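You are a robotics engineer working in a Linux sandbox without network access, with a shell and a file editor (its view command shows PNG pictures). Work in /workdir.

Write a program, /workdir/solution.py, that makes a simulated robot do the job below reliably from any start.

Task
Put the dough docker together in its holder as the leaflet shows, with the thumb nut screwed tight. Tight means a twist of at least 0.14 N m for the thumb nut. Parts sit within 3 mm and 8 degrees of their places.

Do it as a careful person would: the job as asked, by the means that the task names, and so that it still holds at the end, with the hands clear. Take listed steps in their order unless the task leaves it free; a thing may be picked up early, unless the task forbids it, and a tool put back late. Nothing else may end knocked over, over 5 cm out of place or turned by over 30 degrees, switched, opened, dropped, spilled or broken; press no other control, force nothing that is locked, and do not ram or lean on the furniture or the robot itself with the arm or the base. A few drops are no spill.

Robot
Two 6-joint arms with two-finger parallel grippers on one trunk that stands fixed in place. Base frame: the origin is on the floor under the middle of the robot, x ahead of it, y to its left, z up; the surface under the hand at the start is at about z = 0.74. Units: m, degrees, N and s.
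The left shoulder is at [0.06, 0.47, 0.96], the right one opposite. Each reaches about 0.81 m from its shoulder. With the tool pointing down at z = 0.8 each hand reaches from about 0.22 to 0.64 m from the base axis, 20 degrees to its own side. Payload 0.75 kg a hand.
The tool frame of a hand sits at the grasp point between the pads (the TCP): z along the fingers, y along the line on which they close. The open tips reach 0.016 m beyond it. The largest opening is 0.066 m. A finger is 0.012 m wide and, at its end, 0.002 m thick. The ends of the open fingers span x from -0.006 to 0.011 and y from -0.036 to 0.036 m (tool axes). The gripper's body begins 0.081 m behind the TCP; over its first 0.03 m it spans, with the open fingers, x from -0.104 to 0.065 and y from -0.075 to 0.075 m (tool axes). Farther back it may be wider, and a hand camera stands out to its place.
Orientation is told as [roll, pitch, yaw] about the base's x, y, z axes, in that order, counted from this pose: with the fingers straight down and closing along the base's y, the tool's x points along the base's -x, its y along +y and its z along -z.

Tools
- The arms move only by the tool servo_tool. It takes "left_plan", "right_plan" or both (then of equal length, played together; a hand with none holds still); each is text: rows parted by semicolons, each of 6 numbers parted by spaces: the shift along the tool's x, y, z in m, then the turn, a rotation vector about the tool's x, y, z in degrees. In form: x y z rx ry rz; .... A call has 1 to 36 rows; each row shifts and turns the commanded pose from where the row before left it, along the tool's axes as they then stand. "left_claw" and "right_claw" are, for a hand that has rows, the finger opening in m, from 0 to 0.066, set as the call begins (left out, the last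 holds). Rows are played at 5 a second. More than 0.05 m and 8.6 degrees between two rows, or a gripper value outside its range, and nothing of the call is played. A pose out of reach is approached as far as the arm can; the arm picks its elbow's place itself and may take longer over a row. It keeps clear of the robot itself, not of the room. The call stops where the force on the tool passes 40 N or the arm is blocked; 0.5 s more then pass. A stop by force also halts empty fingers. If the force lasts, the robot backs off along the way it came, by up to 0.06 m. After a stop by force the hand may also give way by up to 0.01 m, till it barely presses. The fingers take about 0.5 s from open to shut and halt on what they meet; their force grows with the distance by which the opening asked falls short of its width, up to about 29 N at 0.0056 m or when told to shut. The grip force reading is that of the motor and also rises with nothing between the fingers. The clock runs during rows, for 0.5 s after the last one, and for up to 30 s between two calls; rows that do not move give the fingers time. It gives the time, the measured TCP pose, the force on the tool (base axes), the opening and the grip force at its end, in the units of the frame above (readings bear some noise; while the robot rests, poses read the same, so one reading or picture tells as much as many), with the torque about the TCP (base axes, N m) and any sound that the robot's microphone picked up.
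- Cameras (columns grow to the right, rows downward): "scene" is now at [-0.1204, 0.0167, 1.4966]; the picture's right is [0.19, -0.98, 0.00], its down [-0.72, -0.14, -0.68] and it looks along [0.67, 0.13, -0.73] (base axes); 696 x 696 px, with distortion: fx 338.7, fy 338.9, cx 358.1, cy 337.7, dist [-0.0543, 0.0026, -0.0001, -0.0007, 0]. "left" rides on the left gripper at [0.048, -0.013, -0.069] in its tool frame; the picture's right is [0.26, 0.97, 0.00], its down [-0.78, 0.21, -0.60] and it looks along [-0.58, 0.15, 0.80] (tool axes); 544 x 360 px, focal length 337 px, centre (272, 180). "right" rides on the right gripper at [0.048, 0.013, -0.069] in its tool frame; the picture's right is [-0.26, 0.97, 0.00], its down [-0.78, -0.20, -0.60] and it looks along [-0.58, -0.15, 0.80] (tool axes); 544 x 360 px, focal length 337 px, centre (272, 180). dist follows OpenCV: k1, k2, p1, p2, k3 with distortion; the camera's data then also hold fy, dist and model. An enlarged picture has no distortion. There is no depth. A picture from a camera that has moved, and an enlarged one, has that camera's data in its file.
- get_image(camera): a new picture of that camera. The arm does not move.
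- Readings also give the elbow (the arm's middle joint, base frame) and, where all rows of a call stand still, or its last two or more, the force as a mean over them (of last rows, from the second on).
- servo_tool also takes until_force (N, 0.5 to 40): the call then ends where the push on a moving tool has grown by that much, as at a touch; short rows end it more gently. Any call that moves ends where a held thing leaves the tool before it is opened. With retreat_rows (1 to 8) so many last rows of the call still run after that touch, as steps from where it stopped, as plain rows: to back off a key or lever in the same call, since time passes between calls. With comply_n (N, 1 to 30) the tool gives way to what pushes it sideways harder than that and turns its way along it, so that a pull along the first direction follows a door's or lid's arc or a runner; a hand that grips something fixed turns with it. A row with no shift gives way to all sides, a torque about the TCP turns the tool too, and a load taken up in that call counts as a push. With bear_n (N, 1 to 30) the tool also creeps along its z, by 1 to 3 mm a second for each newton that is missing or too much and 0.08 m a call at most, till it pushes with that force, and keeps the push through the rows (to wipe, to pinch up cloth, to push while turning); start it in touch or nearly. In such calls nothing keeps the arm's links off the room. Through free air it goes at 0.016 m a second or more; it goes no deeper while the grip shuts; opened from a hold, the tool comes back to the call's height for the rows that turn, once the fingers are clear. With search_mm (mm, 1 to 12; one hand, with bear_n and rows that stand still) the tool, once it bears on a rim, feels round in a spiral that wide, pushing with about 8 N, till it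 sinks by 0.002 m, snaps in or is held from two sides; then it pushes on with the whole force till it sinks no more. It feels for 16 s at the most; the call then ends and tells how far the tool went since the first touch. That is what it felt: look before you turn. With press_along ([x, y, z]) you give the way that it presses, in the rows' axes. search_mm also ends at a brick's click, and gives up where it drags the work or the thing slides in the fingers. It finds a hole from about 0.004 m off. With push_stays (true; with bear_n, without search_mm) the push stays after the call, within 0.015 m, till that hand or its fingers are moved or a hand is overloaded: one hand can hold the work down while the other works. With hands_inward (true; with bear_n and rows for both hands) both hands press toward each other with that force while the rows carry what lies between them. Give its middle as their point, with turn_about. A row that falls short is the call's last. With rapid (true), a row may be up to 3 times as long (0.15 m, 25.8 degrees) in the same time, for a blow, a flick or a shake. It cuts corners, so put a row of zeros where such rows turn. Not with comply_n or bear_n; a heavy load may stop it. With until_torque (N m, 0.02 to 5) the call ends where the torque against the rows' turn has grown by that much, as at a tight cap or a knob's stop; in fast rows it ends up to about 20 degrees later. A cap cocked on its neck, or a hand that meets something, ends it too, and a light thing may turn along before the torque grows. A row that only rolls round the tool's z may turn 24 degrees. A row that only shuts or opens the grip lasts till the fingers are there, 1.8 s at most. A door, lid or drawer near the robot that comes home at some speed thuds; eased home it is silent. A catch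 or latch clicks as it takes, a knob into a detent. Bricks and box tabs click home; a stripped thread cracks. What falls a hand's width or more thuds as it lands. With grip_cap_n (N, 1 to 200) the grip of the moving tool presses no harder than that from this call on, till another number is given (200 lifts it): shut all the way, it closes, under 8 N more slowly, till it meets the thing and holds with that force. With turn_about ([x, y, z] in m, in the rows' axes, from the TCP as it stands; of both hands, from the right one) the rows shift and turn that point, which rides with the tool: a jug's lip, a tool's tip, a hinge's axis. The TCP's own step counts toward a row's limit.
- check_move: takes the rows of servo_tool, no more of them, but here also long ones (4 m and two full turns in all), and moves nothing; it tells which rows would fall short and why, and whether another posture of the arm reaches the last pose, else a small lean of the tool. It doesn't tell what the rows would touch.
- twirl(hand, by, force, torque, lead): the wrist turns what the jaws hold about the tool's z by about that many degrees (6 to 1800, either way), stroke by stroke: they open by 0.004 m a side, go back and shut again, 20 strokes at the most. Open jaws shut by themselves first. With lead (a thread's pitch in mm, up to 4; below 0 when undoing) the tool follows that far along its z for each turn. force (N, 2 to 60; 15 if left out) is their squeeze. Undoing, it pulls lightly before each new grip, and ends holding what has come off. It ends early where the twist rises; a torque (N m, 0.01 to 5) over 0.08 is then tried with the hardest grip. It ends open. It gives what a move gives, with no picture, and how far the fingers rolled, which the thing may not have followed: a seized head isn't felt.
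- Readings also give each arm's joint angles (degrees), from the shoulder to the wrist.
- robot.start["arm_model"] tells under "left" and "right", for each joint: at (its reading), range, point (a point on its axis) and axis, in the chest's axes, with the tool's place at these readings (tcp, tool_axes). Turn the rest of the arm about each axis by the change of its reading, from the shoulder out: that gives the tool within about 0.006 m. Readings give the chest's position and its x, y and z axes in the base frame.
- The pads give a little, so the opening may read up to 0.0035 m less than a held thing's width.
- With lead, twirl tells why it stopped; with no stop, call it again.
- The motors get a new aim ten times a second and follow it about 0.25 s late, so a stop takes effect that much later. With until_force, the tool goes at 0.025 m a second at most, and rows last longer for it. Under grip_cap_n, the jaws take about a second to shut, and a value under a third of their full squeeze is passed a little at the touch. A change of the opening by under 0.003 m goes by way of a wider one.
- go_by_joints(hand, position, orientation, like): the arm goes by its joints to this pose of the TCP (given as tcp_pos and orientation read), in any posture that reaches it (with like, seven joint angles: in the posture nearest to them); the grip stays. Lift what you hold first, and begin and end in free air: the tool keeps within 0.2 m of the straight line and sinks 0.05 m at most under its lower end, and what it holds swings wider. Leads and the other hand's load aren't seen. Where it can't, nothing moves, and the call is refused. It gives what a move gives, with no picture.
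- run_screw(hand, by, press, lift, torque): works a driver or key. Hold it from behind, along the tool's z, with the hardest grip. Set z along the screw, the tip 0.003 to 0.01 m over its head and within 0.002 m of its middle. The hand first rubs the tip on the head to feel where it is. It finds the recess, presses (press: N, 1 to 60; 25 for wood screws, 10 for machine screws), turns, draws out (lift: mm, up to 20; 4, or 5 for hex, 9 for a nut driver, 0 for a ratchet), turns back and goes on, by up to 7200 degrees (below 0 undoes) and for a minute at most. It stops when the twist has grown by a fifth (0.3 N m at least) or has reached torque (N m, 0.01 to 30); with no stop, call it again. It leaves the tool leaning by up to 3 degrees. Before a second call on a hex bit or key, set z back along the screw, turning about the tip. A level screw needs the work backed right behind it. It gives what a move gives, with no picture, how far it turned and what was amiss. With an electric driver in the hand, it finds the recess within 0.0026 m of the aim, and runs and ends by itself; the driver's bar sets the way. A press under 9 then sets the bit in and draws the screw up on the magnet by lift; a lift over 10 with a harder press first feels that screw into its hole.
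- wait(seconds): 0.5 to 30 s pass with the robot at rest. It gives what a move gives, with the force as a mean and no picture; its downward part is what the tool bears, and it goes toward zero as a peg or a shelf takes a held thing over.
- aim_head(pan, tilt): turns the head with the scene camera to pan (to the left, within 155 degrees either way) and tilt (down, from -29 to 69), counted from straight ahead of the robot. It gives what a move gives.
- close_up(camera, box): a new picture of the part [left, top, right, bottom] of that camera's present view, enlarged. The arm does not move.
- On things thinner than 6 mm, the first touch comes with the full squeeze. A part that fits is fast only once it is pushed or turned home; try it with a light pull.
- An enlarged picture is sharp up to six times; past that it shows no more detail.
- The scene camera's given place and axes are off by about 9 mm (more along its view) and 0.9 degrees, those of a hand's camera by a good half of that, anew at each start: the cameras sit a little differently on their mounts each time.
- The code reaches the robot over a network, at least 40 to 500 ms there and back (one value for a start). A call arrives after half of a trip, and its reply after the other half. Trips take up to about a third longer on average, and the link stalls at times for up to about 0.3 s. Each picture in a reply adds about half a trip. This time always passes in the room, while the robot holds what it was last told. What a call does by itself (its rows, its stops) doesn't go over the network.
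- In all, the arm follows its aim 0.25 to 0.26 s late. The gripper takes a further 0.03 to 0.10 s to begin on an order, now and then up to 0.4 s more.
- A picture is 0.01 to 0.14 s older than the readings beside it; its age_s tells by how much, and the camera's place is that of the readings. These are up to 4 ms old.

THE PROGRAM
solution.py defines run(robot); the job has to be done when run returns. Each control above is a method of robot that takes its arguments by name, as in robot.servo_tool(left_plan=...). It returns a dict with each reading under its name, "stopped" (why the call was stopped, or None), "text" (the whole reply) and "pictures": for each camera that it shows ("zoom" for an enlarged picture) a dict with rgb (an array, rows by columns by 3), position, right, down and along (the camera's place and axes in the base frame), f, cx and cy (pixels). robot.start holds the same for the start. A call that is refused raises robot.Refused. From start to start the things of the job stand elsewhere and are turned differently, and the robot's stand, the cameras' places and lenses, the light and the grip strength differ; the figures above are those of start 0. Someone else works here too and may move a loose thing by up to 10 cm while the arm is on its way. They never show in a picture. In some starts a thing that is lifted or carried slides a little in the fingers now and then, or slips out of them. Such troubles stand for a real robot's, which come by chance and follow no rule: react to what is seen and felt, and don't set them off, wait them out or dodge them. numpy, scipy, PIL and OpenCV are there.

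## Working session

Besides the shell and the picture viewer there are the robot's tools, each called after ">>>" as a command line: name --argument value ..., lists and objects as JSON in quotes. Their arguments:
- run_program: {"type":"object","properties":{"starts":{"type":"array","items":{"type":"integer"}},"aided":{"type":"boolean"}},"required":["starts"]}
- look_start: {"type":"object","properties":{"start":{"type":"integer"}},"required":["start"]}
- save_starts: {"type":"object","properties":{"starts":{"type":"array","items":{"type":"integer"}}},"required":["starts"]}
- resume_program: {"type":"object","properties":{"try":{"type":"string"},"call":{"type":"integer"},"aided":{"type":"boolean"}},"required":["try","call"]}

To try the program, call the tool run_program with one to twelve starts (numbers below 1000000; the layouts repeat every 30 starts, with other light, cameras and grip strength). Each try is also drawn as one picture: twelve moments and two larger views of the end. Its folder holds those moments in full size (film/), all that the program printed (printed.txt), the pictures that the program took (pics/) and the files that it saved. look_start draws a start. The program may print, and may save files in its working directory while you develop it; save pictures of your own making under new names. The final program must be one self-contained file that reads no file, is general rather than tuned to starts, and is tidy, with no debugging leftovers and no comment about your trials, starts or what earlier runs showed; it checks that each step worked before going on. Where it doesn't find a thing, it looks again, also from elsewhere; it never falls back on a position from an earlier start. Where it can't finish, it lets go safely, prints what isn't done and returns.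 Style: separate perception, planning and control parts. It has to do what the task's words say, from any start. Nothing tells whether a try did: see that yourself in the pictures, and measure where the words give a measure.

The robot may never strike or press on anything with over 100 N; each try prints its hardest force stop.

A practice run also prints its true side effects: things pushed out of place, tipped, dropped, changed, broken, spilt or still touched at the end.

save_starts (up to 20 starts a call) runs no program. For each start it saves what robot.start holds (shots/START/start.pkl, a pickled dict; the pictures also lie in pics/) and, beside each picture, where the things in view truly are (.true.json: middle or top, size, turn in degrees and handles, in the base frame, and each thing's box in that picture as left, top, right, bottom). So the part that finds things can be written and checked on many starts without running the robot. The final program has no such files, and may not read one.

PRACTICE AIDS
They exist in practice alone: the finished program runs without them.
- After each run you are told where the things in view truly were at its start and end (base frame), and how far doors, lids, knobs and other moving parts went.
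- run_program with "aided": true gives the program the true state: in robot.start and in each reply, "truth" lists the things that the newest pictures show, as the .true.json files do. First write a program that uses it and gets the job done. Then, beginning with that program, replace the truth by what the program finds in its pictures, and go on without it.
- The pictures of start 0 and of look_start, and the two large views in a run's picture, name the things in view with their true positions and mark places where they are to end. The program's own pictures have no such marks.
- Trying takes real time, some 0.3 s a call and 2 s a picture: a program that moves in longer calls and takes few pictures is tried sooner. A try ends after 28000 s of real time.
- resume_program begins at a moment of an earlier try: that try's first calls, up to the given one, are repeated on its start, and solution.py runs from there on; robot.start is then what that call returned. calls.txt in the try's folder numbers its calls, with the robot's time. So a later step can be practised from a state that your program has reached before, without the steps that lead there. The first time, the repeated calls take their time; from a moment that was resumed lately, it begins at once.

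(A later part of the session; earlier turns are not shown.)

>>> run_program --starts '[92,64,70,71,74,75,77,79,93,96,97,103]' --aided true

```text
start 92: the program ran to its end; ended at 1443 s after 763 calls; force stops 0; side effects: none; picture: runs/042_start92/film.png
truly, at the start (base frame, m): end bush middle [0.527, -0.127, 0.745], turned -98.0 degrees; pin wheel middle [0.589, 0.168, 0.746], turned 98.0 degrees; wheel spacer middle [0.523, 0.038, 0.745], turned 81.0 degrees; pin wheel middle [0.277, 0.224, 0.746], turned -78.0 degrees; wheel spacer middle [0.342, 0.001, 0.745], turned 130.0 degrees; pin wheel middle [0.479, 0.43, 0.746], turned -99.0 degrees; wheel spacer middle [0.39, 0.029, 0.745], turned -104.0 degrees; pin wheel middle [0.373, 0.168, 0.746], turned 6.0 degrees; wheel spacer middle [0.334, -0.084, 0.745], turned -56.0 degrees; pin wheel middle [0.47, 0.25, 0.746], turned 86.0 degrees; wheel spacer middle [0.657, -0.14, 0.745], turned 98.0 degrees; pin wheel middle [0.478, 0.326, 0.746], turned -7.0 degrees; end bush middle [0.595, -0.025, 0.745], turned 96.0 degrees; thumb nut middle [0.512, 0.109, 0.75], turned 55.0 degrees; docker frame middle [0.45, 0.074, 0.842], turned -90.0 degrees; flower batter mould middle [0.425, -0.29, 0.759], turned -110.0 degrees
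truly, at the end (base frame, m): end bush middle [0.449, 0.169, 0.915], turned 147.0 degrees; pin wheel middle [0.45, 0.17, 0.86], turned 151.0 degrees; pin wheel middle [0.45, 0.17, 0.838], turned 61.0 degrees; pin wheel middle [0.45, 0.169, 0.817], turned -180.0 degrees; wheel spacer middle [0.449, 0.169, 0.893], turned 106.0 degrees; pin wheel middle [0.449, 0.169, 0.904], turned 178.0 degrees; pin wheel middle [0.449, 0.17, 0.882], turned -178.0 degrees; pin wheel middle [0.45, 0.17, 0.795], turned 117.0 degrees; thumb nut middle [0.449, 0.17, 0.934], turned -164.0 degrees; tomato dip middle [0.39, 0.555, 0.755], turned -90.0 degrees; pizza box right side middle [0.406, 0.643, 0.741], turned to 0.0 degrees (shut 90.0, open 0.0); pizza box right front ear middle [0.308, 0.644, 0.741], turned to 0.0 degrees (shut 90.0, open 0.0); rosette board middle [0.45, -0.58, 0.754], turned -90.0 degrees; herb dip middle [0.48, 0.555, 0.755], turned -90.0 degrees; pizza box right back ear middle [0.502, 0.644, 0.741], turned to 0.0 degrees (shut 90.0, open 0.0); pizza box front wall middle [0.309, 0.76, 0.741], turned to -0.0 degrees (shut 90.0, open 0.0)
truly, parts that move: pizza box right front ear turns from 90 (shut) to 0 (open) degrees: 0 at the start, 0 to 0 on the way, 0 at the end; pizza box right side turns from 90 (shut) to 0 (open) degrees: 0 at the start, 0 to 0 on the way, 0 at the end; pizza box right back ear turns from 90 (shut) to 0 (open) degrees: 0 at the start, 0 to 0 on the way, 0 at the end; pizza box front wall turns from 90 (shut) to 0 (open) degrees: -0 at the start, -0 to -0 on the way, -0 at the end
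Setback with 0 parts on: the thumb nut can't be made out from close by.
Setback with 0 parts on: the thumb nut is not where it was.
Done: the docker is put together and its thumb nut is tight.

start 64: the program ran to its end; ended at 1331 s after 767 calls; force stops 0; side effects: none; picture: runs/042_start64/film.png
truly, at the start (base frame, m): end bush middle [0.598, -0.101, 0.745], turned -85.0 degrees; pin wheel middle [0.44, 0.15, 0.746], turned -180.0 degrees; wheel spacer middle [0.408, -0.163, 0.745], turned -121.0 degrees; pin wheel middle [0.384, 0.271, 0.746], turned -23.0 degrees; wheel spacer middle [0.645, -0.076, 0.745], turned -171.0 degrees; pin wheel middle [0.491, 0.266, 0.746], turned 20.0 degrees; wheel spacer middle [0.431, 0.0, 0.745], turned 114.0 degrees; pin wheel middle [0.321, -0.112, 0.746], turned 24.0 degrees; wheel spacer middle [0.576, 0.03, 0.745], turned 2.0 degrees; pin wheel middle [0.666, 0.231, 0.746], turned -81.0 degrees; pin wheel middle [0.536, 0.105, 0.746], turned 49.0 degrees; end bush middle [0.314, -0.203, 0.745], turned -176.0 degrees; thumb nut middle [0.463, -0.374, 0.75], turned -33.0 degrees; docker frame middle [0.5, -0.126, 0.842], turned -90.0 degrees; tomato dip middle [0.44, 0.355, 0.755], turned -90.0 degrees; herb dip middle [0.53, 0.355, 0.755], turned -90.0 degrees
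truly, at the end (base frame, m): end bush middle [0.499, -0.03, 0.915], turned -98.0 degrees; pin wheel middle [0.5, -0.03, 0.817], turned 60.0 degrees; pin wheel middle [0.5, -0.031, 0.838], turned -150.0 degrees; pin wheel middle [0.5, -0.031, 0.86], turned -120.0 degrees; pin wheel middle [0.499, -0.031, 0.795], turned -119.0 degrees; wheel spacer middle [0.499, -0.031, 0.893], turned 42.0 degrees; pin wheel middle [0.499, -0.031, 0.904], turned 180.0 degrees; pin wheel middle [0.499, -0.031, 0.882], turned -30.0 degrees; thumb nut middle [0.5, -0.03, 0.934], turned 112.0 degrees; heart batter mould middle [0.387, -0.58, 0.759], turned -82.0 degrees; pizza box front wall middle [0.36, 0.56, 0.741], turned to -0.0 degrees (shut 90.0, open 0.0); pizza box wall top middle [0.336, 0.56, 0.741], turned to -0.0 degrees (shut 90.0, open 0.0); pizza box inner wall middle [0.313, 0.56, 0.741], turned to 0.0 degrees (shut 90.0, open 0.0); pizza box left front ear middle [0.358, 0.676, 0.741], turned to 0.0 degrees (shut 90.0, open 0.0); pizza box middle [0.456, 0.56, 0.741], turned -90.0 degrees; pizza box left side middle [0.456, 0.677, 0.741], turned to 0.0 degrees (shut 90.0, open 0.0)
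truly, parts that move: pizza box front wall turns from 90 (shut) to 0 (open) degrees: -0 at the start, -0 to -0 on the way, -0 at the end; pizza box wall top turns from 90 (shut) to 0 (open) degrees: -0 at the start, -0 to -0 on the way, -0 at the end; pizza box right side turns from 90 (shut) to 0 (open) degrees: 0 at the start, 0 to 0 on the way, 0 at the end; pizza box right front ear turns from 90 (shut) to 0 (open) degrees: 0 at the start, 0 to 0 on the way, 0 at the end; pizza box right lid wing turns from 90 (shut) to 0 (open) degrees: 0 at the start, 0 to 0 on the way, 0 at the end; pizza box right back ear turns from 90 (shut) to 0 (open) degrees: 0 at the start, 0 to 0 on the way, 0 at the end; pizza box inner wall turns from 90 (shut) to 0 (open) degrees: 0 at the start, 0 to 0 on the way, 0 at the end; pizza box left front ear turns from 90 (shut) to 0 (open) degrees: 0 at the start, 0 to 0 on the way, 0 at the end
Done: the docker is put together and its thumb nut is tight.

start 70: the program ran to its end; ended at 1374 s after 794 calls; force stops 0; side effects: none; picture: runs/042_start70/film.png
truly, at the start (base frame, m): end bush middle [0.51, -0.221, 0.745], turned -48.0 degrees; pin wheel middle [0.265, 0.198, 0.746], turned 49.0 degrees; wheel spacer middle [0.221, 0.065, 0.745], turned 82.0 degrees; pin wheel middle [0.227, 0.319, 0.746], turned 133.0 degrees; wheel spacer middle [0.565, 0.303, 0.745], turned -38.0 degrees; pin wheel middle [0.473, 0.068, 0.746], turned 11.0 degrees; wheel spacer middle [0.473, 0.225, 0.745], turned -171.0 degrees; pin wheel middle [0.42, 0.345, 0.746], turned -128.0 degrees; wheel spacer middle [0.369, -0.171, 0.745], turned -156.0 degrees; pin wheel middle [0.383, 0.221, 0.746], turned 119.0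 degrees; wheel spacer middle [0.311, 0.012, 0.745], turned 26.0 degrees; pin wheel middle [0.306, 0.416, 0.746], turned 23.0 degrees; end bush middle [0.386, -0.22, 0.745], turned 134.0 degrees; thumb nut middle [0.525, 0.002, 0.75], turned 97.0 degrees; docker frame middle [0.4, 0.024, 0.842], turned -90.0 degrees; herb dip middle [0.43, 0.505, 0.755], turned -90.0 degrees
truly, at the end (base frame, m): end bush middle [0.4, 0.12, 0.915], turned 107.0 degrees; pin wheel middle [0.4, 0.12, 0.795], turned 154.0 degrees; pin wheel middle [0.4, 0.12, 0.904], turned -1.0 degrees; pin wheel middle [0.4, 0.12, 0.882], turned -31.0 degrees; pin wheel middle [0.399, 0.12, 0.817], turned -29.0 degrees; wheel spacer middle [0.4, 0.12, 0.893], turned 77.0 degrees; pin wheel middle [0.399, 0.12, 0.86], turned -179.0 degrees; pin wheel middle [0.399, 0.12, 0.838], turned -149.0 degrees; thumb nut middle [0.399, 0.12, 0.934], turned 94.0 degrees; rosette board middle [0.4, -0.63, 0.754], turned -90.0 degrees; pizza box right side middle [0.356, 0.593, 0.741], turned to 0.0 degrees (shut 90.0, open 0.0); tomato dip middle [0.34, 0.505, 0.755], turned -90.0 degrees; herb dip middle [0.43, 0.505, 0.755], turned -90.0 degrees; pizza box right back ear middle [0.452, 0.594, 0.741], turned to 0.0 degrees (shut 90.0, open 0.0); pizza box middle [0.356, 0.71, 0.741], turned -90.0 degrees; pizza box right front ear middle [0.258, 0.594, 0.741], turned to 0.0 degrees (shut 90.0, open 0.0)
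truly, parts that move: pizza box right side turns from 90 (shut) to 0 (open) degrees: 0 at the start, 0 to 0 on the way, 0 at the end; pizza box right lid wing turns from 90 (shut) to 0 (open) degrees: 0 at the start, 0 to 0 on the way, 0 at the end; pizza box right back ear turns from 90 (shut) to 0 (open) degrees: 0 at the start, 0 to 0 on the way, 0 at the end; pizza box right front ear turns from 90 (shut) to 0 (open) degrees: 0 at the start, 0 to 0 on the way, 0 at the end
Setback with 8 parts on: the wheel spacer is not where it was.
Done: the docker is put together and its thumb nut is tight.

start 71: the program ran to its end; ended at 2040 s after 782 calls; force stops 0; side effects: none; picture: runs/042_start71/film.png
truly, at the start (base frame, m): end bush middle [0.463, -0.294, 0.745], turned -137.0 degrees; pin wheel middle [0.327, -0.068, 0.746], turned -102.0 degrees; wheel spacer middle [0.323, 0.028, 0.745], turned -71.0 degrees; pin wheel middle [0.437, 0.075, 0.746], turned 6.0 degrees; wheel spacer middle [0.404, -0.399, 0.745], turned -39.0 degrees; pin wheel middle [0.28, -0.224, 0.746], turned -25.0 degrees; wheel spacer middle [0.322, -0.353, 0.745], turned 104.0 degrees; pin wheel middle [0.25, 0.094, 0.746], turned 130.0 degrees; wheel spacer middle [0.461, -0.205, 0.745], turned 110.0 degrees; pin wheel middle [0.419, -0.016, 0.746], turned -127.0 degrees; wheel spacer middle [0.5, -0.39, 0.745], turned 3.0 degrees; pin wheel middle [0.479, -0.127, 0.746], turned 6.0 degrees; end bush middle [0.274, -0.368, 0.745], turned -29.0 degrees; thumb nut middle [0.348, -0.421, 0.75], turned -168.0 degrees; pizza box middle [0.356, 0.46, 0.741], turned -90.0 degrees; pizza box back wall middle [0.453, 0.46, 0.741], turned to -0.0 degrees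 (shut 90.0, open 0.0)
truly, at the end (base frame, m): end bush middle [0.513, -0.261, 0.745], turned -37.0 degrees; pin wheel middle [0.4, -0.131, 0.795], turned -29.0 degrees; pin wheel middle [0.398, -0.129, 0.838], turned 88.0 degrees; wheel spacer middle [0.398, -0.13, 0.849], turned -113.0 degrees; pin wheel middle [0.324, -0.185, 0.746], turned 21.0 degrees; wheel spacer middle [0.397, -0.13, 0.871], turned 37.0 degrees; pin wheel middle [0.397, -0.131, 0.882], turned 122.0 degrees; wheel spacer middle [0.567, -0.194, 0.751], turned 103.0 degrees; pin wheel middle [0.399, -0.13, 0.817], turned -110.0 degrees; pin wheel middle [0.398, -0.13, 0.86], turned -119.0 degrees; end bush middle [0.399, -0.13, 0.783], turned -173.0 degrees; thumb nut middle [0.348, -0.421, 0.75], turned -168.0 degrees; flower batter mould middle [0.375, -0.59, 0.759], turned -110.0 degrees; pinwheel middle [0.43, 0.666, 0.754], turned 175.0 degrees; pizza box left side middle [0.356, 0.577, 0.741], turned to 0.0 degrees (shut 90.0, open 0.0); heart batter mould middle [0.287, -0.68, 0.759], turned -82.0 degrees
truly, parts that move: pizza box back wall turns from 90 (shut) to 0 (open) degrees: -0 at the start, -0 to -0 on the way, -0 at the end; pizza box left side turns from 90 (shut) to 0 (open) degrees: 0 at the start, 0 to 0 on the way, 0 at the end; pizza box right front ear turns from 90 (shut) to 0 (open) degrees: 0 at the start, 0 to 0 on the way, 0 at the end; pizza box right back ear turns from 90 (shut) to 0 (open) degrees: 0 at the start, 0 to 0 on the way, 0 at the end
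Setback with 0 parts on: the right arm fell short: stopped in row 13 (right hand): the held thing left the tool; the commanded pose is now the measured one.
Setback with 0 parts on: the wheel spacer is not where it was.
Setback with 0 parts on: the wheel spacer is not where it was.
Setback with 4 parts on: the wheel spacer is not where it was.
Setback with 5 parts on: the wheel spacer is not where it was.
Setback with 5 parts on: the right arm fell short: stopped in row 12 (right hand): the held thing left the tool; the commanded pose is now the measured one.
Setback with 5 parts on: the wheel spacer is not where it was.
Setback with 6 parts on: the wheel spacer is not where it was.
Setback with 8 parts on: the wheel spacer is not where it was.
Setback with 8 parts on: the wheel spacer is not where it was.
Setback with 8 parts on: the wheel spacer is not where it was.
Setback with 10 parts on: there is no wheel spacer to be had.
Setback with 10 parts on: the wheel spacer is not where it was.
Setback with 10 parts on: the wheel spacer is not where it was.
Setback with 10 parts on: the wheel spacer is not where it was.
Setback with 10 parts on: the wheel spacer is not where it was.
Not done, as the wheel spacer is not where it was. Still to do: put on the wheel spacer, pin wheel, end bush, thumb nut; tighten the thumb nut.

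start 74: the program ran to its end; ended at 1195 s after 718 calls; force stops 0; side effects: none; picture: runs/042_start74/film.png
truly, at the start (base frame, m): end bush middle [0.331, -0.094, 0.745], turned 27.0 degrees; pin wheel middle [0.462, 0.422, 0.746], turned -139.0 degrees; wheel spacer middle [0.408, 0.049, 0.745], turned 41.0 degrees; pin wheel middle [0.584, 0.146, 0.746], turned -133.0 degrees; wheel spacer middle [0.352, 0.064, 0.745], turned -56.0 degrees; pin wheel middle [0.628, 0.257, 0.746], turned -94.0 degrees; wheel spacer middle [0.463, -0.004, 0.745], turned -129.0 degrees; pin wheel middle [0.504, 0.519, 0.746], turned 96.0 degrees; wheel spacer middle [0.617, -0.021, 0.745], turned -5.0 degrees; pin wheel middle [0.607, 0.405, 0.746], turned 62.0 degrees; wheel spacer middle [0.417, 0.127, 0.745], turned 170.0 degrees; pin wheel middle [0.4, 0.302, 0.746], turned -87.0 degrees; end bush middle [0.549, 0.03, 0.745], turned 164.0 degrees; thumb nut middle [0.293, 0.032, 0.75], turned 177.0 degrees; docker frame middle [0.5, 0.174, 0.842], turned -90.0 degrees; flower batter mould middle [0.475, -0.19, 0.759], turned -110.0 degrees
truly, at the end (base frame, m): end bush middle [0.498, 0.27, 0.915], turned 117.0 degrees; pin wheel middle [0.5, 0.27, 0.838], turned 0.0 degrees; pin wheel middle [0.499, 0.27, 0.882], turned -59.0 degrees; pin wheel middle [0.499, 0.27, 0.904], turned -59.0 degrees; wheel spacer middle [0.499, 0.27, 0.893], turned -125.0 degrees; pin wheel middle [0.499, 0.27, 0.86], turned -113.0 degrees; pin wheel middle [0.5, 0.27, 0.817], turned 89.0 degrees; pin wheel middle [0.5, 0.27, 0.795], turned -178.0 degrees; thumb nut middle [0.499, 0.27, 0.934], turned 157.0 degrees; tomato dip middle [0.44, 0.655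, 0.755], turned -90.0 degrees; pizza box right front ear middle [0.358, 0.744, 0.741], turned to 0.0 degrees (shut 90.0, open 0.0); herb dip middle [0.53, 0.655, 0.755], turned -90.0 degrees; pizza box right side middle [0.456, 0.743, 0.741], turned to 0.0 degrees (shut 90.0, open 0.0); rosette board middle [0.5, -0.48, 0.754], turned -90.0 degrees; pizza box right back ear middle [0.552, 0.744, 0.741], turned to 0.0 degrees (shut 90.0, open 0.0); pizza box front wall middle [0.36, 0.86, 0.741], turned to -0.0 degrees (shut 90.0, open 0.0)
truly, parts that move: pizza box right front ear turns from 90 (shut) to 0 (open) degrees: 0 at the start, 0 to 0 on the way, 0 at the end; pizza box right side turns from 90 (shut) to 0 (open) degrees: 0 at the start, 0 to 0 on the way, 0 at the end; pizza box right back ear turns from 90 (shut) to 0 (open) degrees: 0 at the start, 0 to 0 on the way, 0 at the end; pizza box front wall turns from 90 (shut) to 0 (open) degrees: -0 at the start, -0 to -0 on the way, -0 at the end
Setback with 0 parts on: the wheel spacer is not where it was.
Done: the docker is put together and its thumb nut is tight.

start 75: the program ran to its end; ended at 1941 s after 984 calls; force stops 0; side effects: none; picture: runs/042_start75/film.png
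truly, at the start (base frame, m): end bush middle [0.384, 0.054, 0.745], turned 7.0 degrees; pin wheel middle [0.341, 0.229, 0.746], turned 171.0 degrees; wheel spacer middle [0.385, -0.215, 0.745], turned 12.0 degrees; pin wheel middle [0.483, 0.306, 0.746], turned -138.0 degrees; wheel spacer middle [0.509, -0.216, 0.745], turned 34.0 degrees; pin wheel middle [0.621, -0.071, 0.746], turned -174.0 degrees; wheel spacer middle [0.311, -0.239, 0.745], turned -77.0 degrees; pin wheel middle [0.35, 0.146, 0.746], turned -165.0 degrees; wheel spacer middle [0.302, -0.055, 0.745], turned 176.0 degrees; pin wheel middle [0.429, -0.09, 0.746], turned 135.0 degrees; wheel spacer middle [0.485, 0.16, 0.745], turned 132.0 degrees; pin wheel middle [0.575, 0.191, 0.746], turned 32.0 degrees; end bush middle [0.563, 0.032, 0.745], turned 5.0 degrees; thumb nut middle [0.557, -0.243, 0.75], turned -91.0 degrees; docker frame middle [0.5, -0.026, 0.842], turned -90.0 degrees; tomato dip middle [0.44, 0.455, 0.755], turned -90.0 degrees
truly, at the end (base frame, m): pin wheel middle [0.5, 0.07, 0.838], turned -59.0 degrees; wheel spacer middle [0.5, 0.07, 0.893], turned 152.0 degrees; pin wheel middle [0.501, 0.07, 0.795], turned 28.0 degrees; pin wheel middle [0.5, 0.07, 0.86], turned -1.0 degrees; pin wheel middle [0.5, 0.07, 0.882], turned 146.0 degrees; pin wheel middle [0.5, 0.071, 0.904], turned 146.0 degrees; pin wheel middle [0.5, 0.07, 0.817], turned 120.0 degrees; end bush middle [0.5, 0.071, 0.915], turned 72.0 degrees; thumb nut middle [0.499, 0.07, 0.934], turned -102.0 degrees; pizza box front wall middle [0.36, 0.66, 0.741], turned to -0.0 degrees (shut 90.0, open 0.0); pizza box wall top middle [0.336, 0.66, 0.741], turned to -0.0 degrees (shut 90.0, open 0.0);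 pizza box inner wall middle [0.313, 0.66, 0.741], turned to 0.0 degrees (shut 90.0, open 0.0); pizza box right front ear middle [0.358, 0.544, 0.741], turned to 0.0 degrees (shut 90.0, open 0.0); heart batter mould middle [0.387, -0.48, 0.759], turned -82.0 degrees; pizza box middle [0.456, 0.66, 0.741], turned -90.0 degrees; pizza box right side middle [0.456, 0.543, 0.741], turned to 0.0 degrees (shut 90.0, open 0.0)
truly, parts that move: pizza box front wall turns from 90 (shut) to 0 (open) degrees: -0 at the start, -0 to -0 on the way, -0 at the end; pizza box wall top turns from 90 (shut) to 0 (open) degrees: -0 at the start, -0 to -0 on the way, -0 at the end; pizza box inner wall turns from 90 (shut) to 0 (open) degrees: 0 at the start, 0 to 0 on the way, 0 at the end; pizza box right front ear turns from 90 (shut) to 0 (open) degrees: 0 at the start, 0 to 0 on the way, 0 at the end; pizza box right side turns from 90 (shut) to 0 (open) degrees: 0 at the start, 0 to 0 on the way, 0 at the end
Setback with 0 parts on: the thumb nut is not where it was.
Setback with 0 parts on: the right arm fell short: stopped in row 1 (right hand): the held thing left the tool; the commanded pose is now the measured one.
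Setback with 0 parts on: the pin wheel is not where it was.
Setback with 7 parts on: the left arm fell short: stopped in row 16 (left hand): the held thing left the tool; the commanded pose is now the measured one.
Done: the docker is put together and its thumb nut is tight.

start 77: the program ran to its end; ended at 1432 s after 820 calls; force stops 0; side effects: none; picture: runs/042_start77/film.png
truly, at the start (base frame, m): end bush middle [0.355, -0.268, 0.745], turned -113.0 degrees; pin wheel middle [0.294, 0.003, 0.746], turned -13.0 degrees; wheel spacer middle [0.317, 0.197, 0.745], turned -124.0 degrees; pin wheel middle [0.291, 0.319, 0.746], turned 159.0 degrees; wheel spacer middle [0.551, 0.14, 0.745], turned -32.0 degrees; pin wheel middle [0.282, 0.127, 0.746], turned 143.0 degrees; wheel spacer middle [0.405, -0.131, 0.745], turned -90.0 degrees; pin wheel middle [0.718, 0.25, 0.746], turned -84.0 degrees; wheel spacer middle [0.355, -0.184, 0.745], turned 165.0 degrees; pin wheel middle [0.52, -0.093, 0.746], turned -98.0 degrees; wheel spacer middle [0.275, -0.215, 0.745], turned 111.0 degrees; pin wheel middle [0.411, 0.165, 0.746], turned -11.0 degrees; end bush middle [0.411, -0.264, 0.745], turned -26.0 degrees; thumb nut middle [0.488, -0.278, 0.75], turned -40.0 degrees; docker frame middle [0.45, -0.076, 0.842], turned -90.0 degrees; flower batter mould middle [0.425, -0.44, 0.759], turned -110.0 degrees
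truly, at the end (base frame, m): pin wheel middle [0.45, 0.02, 0.795], turned -61.0 degrees; pin wheel middle [0.45, 0.02, 0.838], turned -30.0 degrees; wheel spacer middle [0.45, 0.02, 0.871], turned 3.0 degrees; pin wheel middle [0.449, 0.02, 0.817], turned 121.0 degrees; wheel spacer middle [0.45, 0.02, 0.893], turned -24.0 degrees; pin wheel middle [0.45, 0.02, 0.882], turned -149.0 degrees; pin wheel middle [0.45, 0.02, 0.904], turned -150.0 degrees; pin wheel middle [0.45, 0.02, 0.86], turned 90.0 degrees; end bush middle [0.45, 0.02, 0.915], turned 68.0 degrees; thumb nut middle [0.45, 0.02, 0.934], turned 147.0 degrees; pizza box middle [0.406, 0.61, 0.741], turned -90.0 degrees; pizza box front wall middle [0.31, 0.61, 0.741], turned to -0.0 degrees (shut 90.0, open 0.0); heart batter mould middle [0.337, -0.53, 0.759], turned -82.0 degrees; pizza box wall top middle [0.286, 0.61, 0.741], turned to -0.0 degrees (shut 90.0, open 0.0); pizza box inner wall middle [0.263, 0.61, 0.741], turned to 0.0 degrees (shut 90.0, open 0.0); pizza box right side middle [0.406, 0.493, 0.741], turned to 0.0 degrees (shut 90.0, open 0.0)
truly, parts that move: pizza box front wall turns from 90 (shut) to 0 (open) degrees: -0 at the start, -0 to -0 on the way, -0 at the end; pizza box right front ear turns from 90 (shut) to 0 (open) degrees: 0 at the start, 0 to 0 on the way, 0 at the end; pizza box right lid wing turns from 90 (shut) to 0 (open) degrees: 0 at the start, 0 to 0 on the way, 0 at the end; pizza box wall top turns from 90 (shut) to 0 (open) degrees: -0 at the start, -0 to -0 on the way, -0 at the end; pizza box inner wall turns from 90 (shut) to 0 (open) degrees: 0 at the start, 0 to 0 on the way, 0 at the end; pizza box right side turns from 90 (shut) to 0 (open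) degrees: 0 at the start, 0 to 0 on the way, 0 at the end
Setback with 14 parts on: the fingers don't get round the thumb nut.
Done: the docker is put together and its thumb nut is tight.

start 79: the program ran to its end; ended at 1298 s after 715 calls; force stops 0; side effects: none; picture: runs/042_start79/film.png
truly, at the start (base frame, m): end bush middle [0.501, 0.123, 0.745], turned 116.0 degrees; pin wheel middle [0.366, 0.248, 0.746], turned 111.0 degrees; wheel spacer middle [0.363, 0.051, 0.745], turned -129.0 degrees; pin wheel middle [0.383, 0.337, 0.746], turned -70.0 degrees; wheel spacer middle [0.613, 0.168, 0.745], turned -107.0 degrees; pin wheel middle [0.275, 0.282, 0.746], turned 39.0 degrees; wheel spacer middle [0.333, -0.21, 0.745], turned 28.0 degrees; pin wheel middle [0.59, 0.075, 0.746], turned -117.0 degrees; wheel spacer middle [0.512, -0.069, 0.745], turned -170.0 degrees; pin wheel middle [0.34, 0.141, 0.746], turned 91.0 degrees; wheel spacer middle [0.299, -0.075, 0.745], turned 140.0 degrees; pin wheel middle [0.568, 0.395, 0.746], turned -163.0 degrees; end bush middle [0.363, -0.028, 0.745], turned 152.0 degrees; thumb nut middle [0.383, -0.225, 0.75], turned 87.0 degrees; docker frame middle [0.45, 0.024, 0.842], turned -90.0 degrees; flower batter mould middle [0.425, -0.34, 0.759], turned -110.0 degrees
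truly, at the end (base frame, m): end bush middle [0.45, 0.12, 0.915], turned 158.0 degrees; pin wheel middle [0.45, 0.119, 0.817], turned -88.0 degrees; pin wheel middle [0.45, 0.12, 0.795], turned 90.0 degrees; pin wheel middle [0.449, 0.12, 0.838], turned -150.0 degrees; pin wheel middle [0.449, 0.12, 0.904], turned -150.0 degrees; wheel spacer middle [0.449, 0.12, 0.893], turned -55.0 degrees; pin wheel middle [0.449, 0.12, 0.882], turned 32.0 degrees; pin wheel middle [0.449, 0.12, 0.86], turned 122.0 degrees; thumb nut middle [0.449, 0.12, 0.934], turned 65.0 degrees; pizza box right front ear middle [0.308, 0.594, 0.741], turned to 0.0 degrees (shut 90.0, open 0.0); pizza box right side middle [0.406, 0.593, 0.741], turned to 0.0 degrees (shut 90.0, open 0.0); tomato dip middle [0.39, 0.505, 0.755], turned -90.0 degrees; rosette board middle [0.45, -0.63, 0.754], turned -90.0 degrees; pizza box front wall middle [0.309, 0.71, 0.741], turned to -0.0 degrees (shut 90.0, open 0.0); pizza box middle [0.406, 0.71, 0.741], turned -90.0 degrees; pizza box wall top middle [0.286, 0.71, 0.741], turned to -0.0 degrees (shut 90.0, open 0.0)
truly, parts that move: pizza box right front ear turns from 90 (shut) to 0 (open) degrees: 0 at the start, 0 to 0 on the way, 0 at the end; pizza box right side turns from 90 (shut) to 0 (open) degrees: 0 at the start, 0 to 0 on the way, 0 at the end; pizza box front wall turns from 90 (shut) to 0 (open) degrees: -0 at the start, -0 to -0 on the way, -0 at the end; pizza box wall top turns from 90 (shut) to 0 (open) degrees: -0 at the start, -0 to -0 on the way, -0 at the end
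Setback with 10 parts on: the wheel spacer is not where it was.
Done: the docker is put together and its thumb nut is tight.

start 93: the program ran to its end; ended at 1440 s after 822 calls; force stops 0; side effects: none; picture: runs/042_start93/film.png
truly, at the start (base frame, m): end bush middle [0.6, -0.263, 0.745], turned 105.0 degrees; pin wheel middle [0.498, 0.107, 0.746], turned -84.0 degrees; wheel spacer middle [0.257, 0.223, 0.745], turned 140.0 degrees; pin wheel middle [0.433, 0.269, 0.746], turned -144.0 degrees; wheel spacer middle [0.384, 0.003, 0.745], turned -177.0 degrees; pin wheel middle [0.292, 0.011, 0.746], turned -166.0 degrees; wheel spacer middle [0.546, -0.187, 0.745], turned 114.0 degrees; pin wheel middle [0.398, 0.174, 0.746], turned -104.0 degrees; wheel spacer middle [0.252, -0.195, 0.745], turned 84.0 degrees; pin wheel middle [0.531, -0.037, 0.746], turned 149.0 degrees; wheel spacer middle [0.548, -0.245, 0.745], turned -114.0 degrees; pin wheel middle [0.532, 0.278, 0.746], turned 97.0 degrees; end bush middle [0.393, -0.168, 0.745], turned 95.0 degrees; thumb nut middle [0.4, -0.105, 0.75], turned 91.0 degrees; docker frame middle [0.45, -0.076, 0.842], turned -90.0 degrees; flower batter mould middle [0.425, -0.44, 0.759], turned -110.0 degrees
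truly, at the end (base frame, m): pin wheel middle [0.449, 0.02, 0.882], turned -59.0 degrees; pin wheel middle [0.449, 0.02, 0.86], turned -29.0 degrees; pin wheel middle [0.45, 0.02, 0.795], turned 151.0 degrees; pin wheel middle [0.449, 0.02, 0.817], turned 1.0 degrees; pin wheel middle [0.449, 0.02, 0.904], turned 122.0 degrees; wheel spacer middle [0.449, 0.02, 0.871], turned 176.0 degrees; pin wheel middle [0.449, 0.02, 0.838], turned 0.0 degrees; end bush middle [0.449, 0.02, 0.915], turned 145.0 degrees; thumb nut middle [0.449, 0.02, 0.934], turned 173.0 degrees; pizza box front wall middle [0.31, 0.61, 0.741], turned to -0.0 degrees (shut 90.0, open 0.0); pizza box middle [0.406, 0.61, 0.741], turned -90.0 degrees; heart batter mould middle [0.337, -0.53, 0.759], turned -82.0 degrees; pizza box wall top middle [0.286, 0.61, 0.741], turned to -0.0 degrees (shut 90.0, open 0.0); pizza box inner wall middle [0.263, 0.61, 0.741], turned to 0.0 degrees (shut 90.0, open 0.0); pizza box right side middle [0.406, 0.493, 0.741], turned to 0.0 degrees (shut 90.0, open 0.0); pizza box right front ear middle [0.308, 0.494, 0.741], turned to 0.0 degrees (shut 90.0, open 0.0)
truly, parts that move: pizza box front wall turns from 90 (shut) to 0 (open) degrees: -0 at the start, -0 to -0 on the way, -0 at the end; pizza box right front ear turns from 90 (shut) to 0 (open) degrees: 0 at the start, 0 to 0 on the way, 0 at the end; pizza box wall top turns from 90 (shut) to 0 (open) degrees: -0 at the start, -0 to -0 on the way, -0 at the end; pizza box inner wall turns from 90 (shut) to 0 (open) degrees: 0 at the start, 0 to 0 on the way, 0 at the end; pizza box right side turns from 90 (shut) to 0 (open) degrees: 0 at the start, 0 to 0 on the way, 0 at the end
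Setback with 0 parts on: the holder or its leaflet can't be made out.
Done: the docker is put together and its thumb nut is tight.

start 96: the program ran to its end; ended at 1322 s after 761 calls; force stops 0; side effects: none; picture: runs/042_start96/film.png
truly, at the start (base frame, m): end bush middle [0.39, -0.153, 0.745], turned 17.0 degrees; pin wheel middle [0.263, 0.117, 0.746], turned -9.0 degrees; wheel spacer middle [0.532, 0.027, 0.745], turned 31.0 degrees; pin wheel middle [0.324, 0.339, 0.746], turned 166.0 degrees; pin wheel middle [0.264, 0.229, 0.746], turned -153.0 degrees; wheel spacer middle [0.248, -0.229, 0.745], turned 4.0 degrees; pin wheel middle [0.487, 0.116, 0.746], turned 36.0 degrees; wheel spacer middle [0.259, -0.072, 0.745], turned 32.0 degrees; pin wheel middle [0.541, 0.246, 0.746], turned 120.0 degrees; wheel spacer middle [0.553, -0.033, 0.745], turned 27.0 degrees; pin wheel middle [0.38, 0.22, 0.746], turned -145.0 degrees; end bush middle [0.449, -0.002, 0.745], turned 48.0 degrees; thumb nut middle [0.343, 0.129, 0.75], turned 23.0 degrees; docker frame middle [0.4, 0.024, 0.842], turned -90.0 degrees; flower batter mould middle [0.375, -0.34, 0.759], turned -110.0 degrees; tomato dip middle [0.34, 0.505, 0.755], turned -90.0 degrees
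truly, at the end (base frame, m): end bush middle [0.399, 0.12, 0.915], turned -136.0 degrees; pin wheel middle [0.399, 0.12, 0.882], turned 61.0 degrees; pin wheel middle [0.399, 0.12, 0.795], turned -89.0 degrees; wheel spacer middle [0.399, 0.12, 0.893], turned -116.0 degrees; pin wheel middle [0.399, 0.12, 0.838], turned -59.0 degrees; pin wheel middle [0.399, 0.12, 0.904], turned 92.0 degrees; pin wheel middle [0.399, 0.12, 0.86], turned 152.0 degrees; pin wheel middle [0.399, 0.12, 0.817], turned -89.0 degrees; thumb nut middle [0.399, 0.121, 0.934], turned 113.0 degrees; rosette board middle [0.4, -0.63, 0.754], turned -90.0 degrees; pizza box right side middle [0.356, 0.593, 0.741], turned to 0.0 degrees (shut 90.0, open 0.0); tomato dip middle [0.34, 0.505, 0.755], turned -90.0 degrees; herb dip middle [0.43, 0.505, 0.755], turned -90.0 degrees; pizza box right back ear middle [0.452, 0.594, 0.741], turned to 0.0 degrees (shut 90.0, open 0.0); pizza box right front ear middle [0.258, 0.594, 0.741], turned to 0.0 degrees (shut 90.0, open 0.0); pizza box middle [0.356, 0.71, 0.741], turned -90.0 degrees
truly, parts that move: pizza box right side turns from 90 (shut) to 0 (open) degrees: 0 at the start, 0 to 0 on the way, 0 at the end; pizza box right front ear turns from 90 (shut) to 0 (open) degrees: 0 at the start, 0 to 0 on the way, 0 at the end; pizza box right back ear turns from 90 (shut) to 0 (open) degrees: 0 at the start, 0 to 0 on the way, 0 at the end
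Setback with 9 parts on: the left arm fell short: stopped in row 3 (left hand): the held thing left the tool; the commanded pose is now the measured one.
Done: the docker is put together and its thumb nut is tight.

start 97: the program ran to its end; ended at 1053 s after 632 calls; force stops 0; side effects: none; picture: runs/042_start97/film.png
truly, at the start (base frame, m): end bush middle [0.367, -0.193, 0.745], turned 121.0 degrees; pin wheel middle [0.326, 0.091, 0.746], turned 96.0 degrees; wheel spacer middle [0.379, -0.07, 0.745], turned -89.0 degrees; pin wheel middle [0.358, 0.189, 0.746], turned -37.0 degrees; wheel spacer middle [0.307, -0.196, 0.745], turned 20.0 degrees; pin wheel middle [0.536, 0.171, 0.746], turned 0.0 degrees; wheel spacer middle [0.564, -0.057, 0.745], turned -173.0 degrees; pin wheel middle [0.274, -0.011, 0.746], turned -143.0 degrees; wheel spacer middle [0.514, -0.215, 0.745], turned 150.0 degrees; pin wheel middle [0.334, 0.282, 0.746], turned 3.0 degrees; wheel spacer middle [0.443, -0.221, 0.745], turned -127.0 degrees; pin wheel middle [0.523, -0.136, 0.746], turned -106.0 degrees; end bush middle [0.234, -0.257, 0.745], turned -91.0 degrees; thumb nut middle [0.353, -0.249, 0.75], turned 24.0 degrees; docker frame middle [0.45, -0.076, 0.842], turned -90.0 degrees; flower batter mould middle [0.425, -0.44, 0.759], turned -110.0 degrees
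truly, at the end (base frame, m): end bush middle [0.451, 0.02, 0.915], turned -125.0 degrees; pin wheel middle [0.45, 0.02, 0.795], turned 90.0 degrees; wheel spacer middle [0.45, 0.02, 0.827], turned -33.0 degrees; pin wheel middle [0.451, 0.02, 0.86], turned 90.0 degrees; pin wheel middle [0.451, 0.02, 0.882], turned 3.0 degrees; pin wheel middle [0.45, 0.019, 0.817], turned 150.0 degrees; pin wheel middle [0.451, 0.02, 0.838], turned -118.0 degrees; wheel spacer middle [0.45, 0.02, 0.849], turned 135.0 degrees; pin wheel middle [0.451, 0.02, 0.904], turned -148.0 degrees; end bush middle [0.45, 0.019, 0.783], turned 130.0 degrees; thumb nut middle [0.333, 0.038, 0.754], turned -111.0 degrees; pizza box front wall middle [0.31, 0.61, 0.741], turned to -0.0 degrees (shut 90.0, open 0.0); pizza box middle [0.406, 0.61, 0.741], turned -90.0 degrees; heart batter mould middle [0.337, -0.53, 0.759], turned -82.0 degrees; pizza box wall top middle [0.286, 0.61, 0.741], turned to -0.0 degrees (shut 90.0, open 0.0); pizza box inner wall middle [0.263, 0.61, 0.741], turned to 0.0 degrees (shut 90.0, open 0.0)
truly, parts that move: pizza box front wall turns from 90 (shut) to 0 (open) degrees: -0 at the start, -0 to -0 on the way, -0 at the end; pizza box wall top turns from 90 (shut) to 0 (open) degrees: -0 at the start, -0 to -0 on the way, -0 at the end; pizza box inner wall turns from 90 (shut) to 0 (open) degrees: 0 at the start, 0 to 0 on the way, 0 at the end; pizza box right front ear turns from 90 (shut) to 0 (open) degrees: 0 at the start, 0 to 0 on the way, 0 at the end
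Setback with 7 parts on: the pin wheel can't be made out from close by.
Setback with 7 parts on: the pin wheel is not where it was.
Setback with 13 parts on: the fingers have not got the thumb nut.
Setback with 13 parts on: the fingers have not got the thumb nut.
Setback with 13 parts on: the fingers have not got the thumb nut.
Setback with 13 parts on: the left arm fell short: stopped in row 3 (left hand): the held thing left the tool; the commanded pose is now the measured one.
Setback with 13 parts on: the thumb nut is not where it was.
Not done, as the thumb nut is not where it was. Still to do: put on the thumb nut; tighten the thumb nut.

start 103: the program ran to its end; ended at 1475 s after 849 calls; force stops 0; side effects: none; picture: runs/042_start103/film.png
truly, at the start (base frame, m): end bush middle [0.401, -0.19, 0.745], turned 100.0 degrees; pin wheel middle [0.279, -0.068, 0.746], turned 33.0 degrees; wheel spacer middle [0.284, 0.019, 0.745], turned 118.0 degrees; pin wheel middle [0.281, 0.198, 0.746], turned 33.0 degrees; wheel spacer middle [0.508, -0.089, 0.745], turned -68.0 degrees; pin wheel middle [0.496, 0.325, 0.746], turned 1.0 degrees; wheel spacer middle [0.3, -0.226, 0.745], turned -177.0 degrees; pin wheel middle [0.42, 0.147, 0.746], turned 95.0 degrees; wheel spacer middle [0.609, 0.108, 0.745], turned -152.0 degrees; pin wheel middle [0.515, 0.04, 0.746], turned -100.0 degrees; wheel spacer middle [0.472, -0.289, 0.745], turned -41.0 degrees; pin wheel middle [0.538, 0.15, 0.746], turned -13.0 degrees; end bush middle [0.52, -0.173, 0.745], turned -19.0 degrees; thumb nut middle [0.583, -0.211, 0.75], turned -129.0 degrees; docker frame middle [0.45, -0.076, 0.842], turned -90.0 degrees; flower batter mould middle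 [0.425, -0.44, 0.759], turned -110.0 degrees
truly, at the end (base frame, m): end bush middle [0.45, 0.02, 0.915], turned 107.0 degrees; pin wheel middle [0.451, 0.02, 0.795], turned -2.0 degrees; pin wheel middle [0.45, 0.019, 0.817], turned 120.0 degrees; wheel spacer middle [0.45, 0.02, 0.893], turned -163.0 degrees; pin wheel middle [0.45, 0.02, 0.882], turned -151.0 degrees; pin wheel middle [0.451, 0.02, 0.838], turned 178.0 degrees; pin wheel middle [0.45, 0.02, 0.904], turned -75.0 degrees; pin wheel middle [0.45, 0.02, 0.86], turned -4.0 degrees; thumb nut middle [0.45, 0.02, 0.934], turned -37.0 degrees; heart batter mould middle [0.337, -0.53, 0.759], turned -82.0 degrees; pizza box middle [0.406, 0.61, 0.741], turned -90.0 degrees; pizza box front wall middle [0.309, 0.61, 0.741], turned to -0.0 degrees (shut 90.0, open 0.0); pizza box wall top middle [0.286, 0.61, 0.741], turned to -0.0 degrees (shut 90.0, open 0.0); pizza box inner wall middle [0.263, 0.61, 0.741], turned to 0.0 degrees (shut 90.0, open 0.0); pizza box left side middle [0.406, 0.727, 0.741], turned to 0.0 degrees (shut 90.0, open 0.0); pizza box right side middle [0.406, 0.493, 0.741], turned to 0.0 degrees (shut 90.0, open 0.0)
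truly, parts that move: pizza box front wall turns from 90 (shut) to 0 (open) degrees: -0 at the start, -0 to -0 on the way, -0 at the end; pizza box wall top turns from 90 (shut) to 0 (open) degrees: -0 at the start, -0 to -0 on the way, -0 at the end; pizza box inner wall turns from 90 (shut) to 0 (open) degrees: 0 at the start, 0 to 0 on the way, 0 at the end; pizza box left side turns from 90 (shut) to 0 (open) degrees: 0 at the start, 0 to 0 on the way, 0 at the end; pizza box right side turns from 90 (shut) to 0 (open) degrees: 0 at the start, 0 to 0 on the way, 0 at the end
Setback with 0 parts on: the end bush is not where it was.
Setback with 11 parts on: the fingers don't get down to the pin wheel.
Done: the docker is put together and its thumb nut is tight.
```

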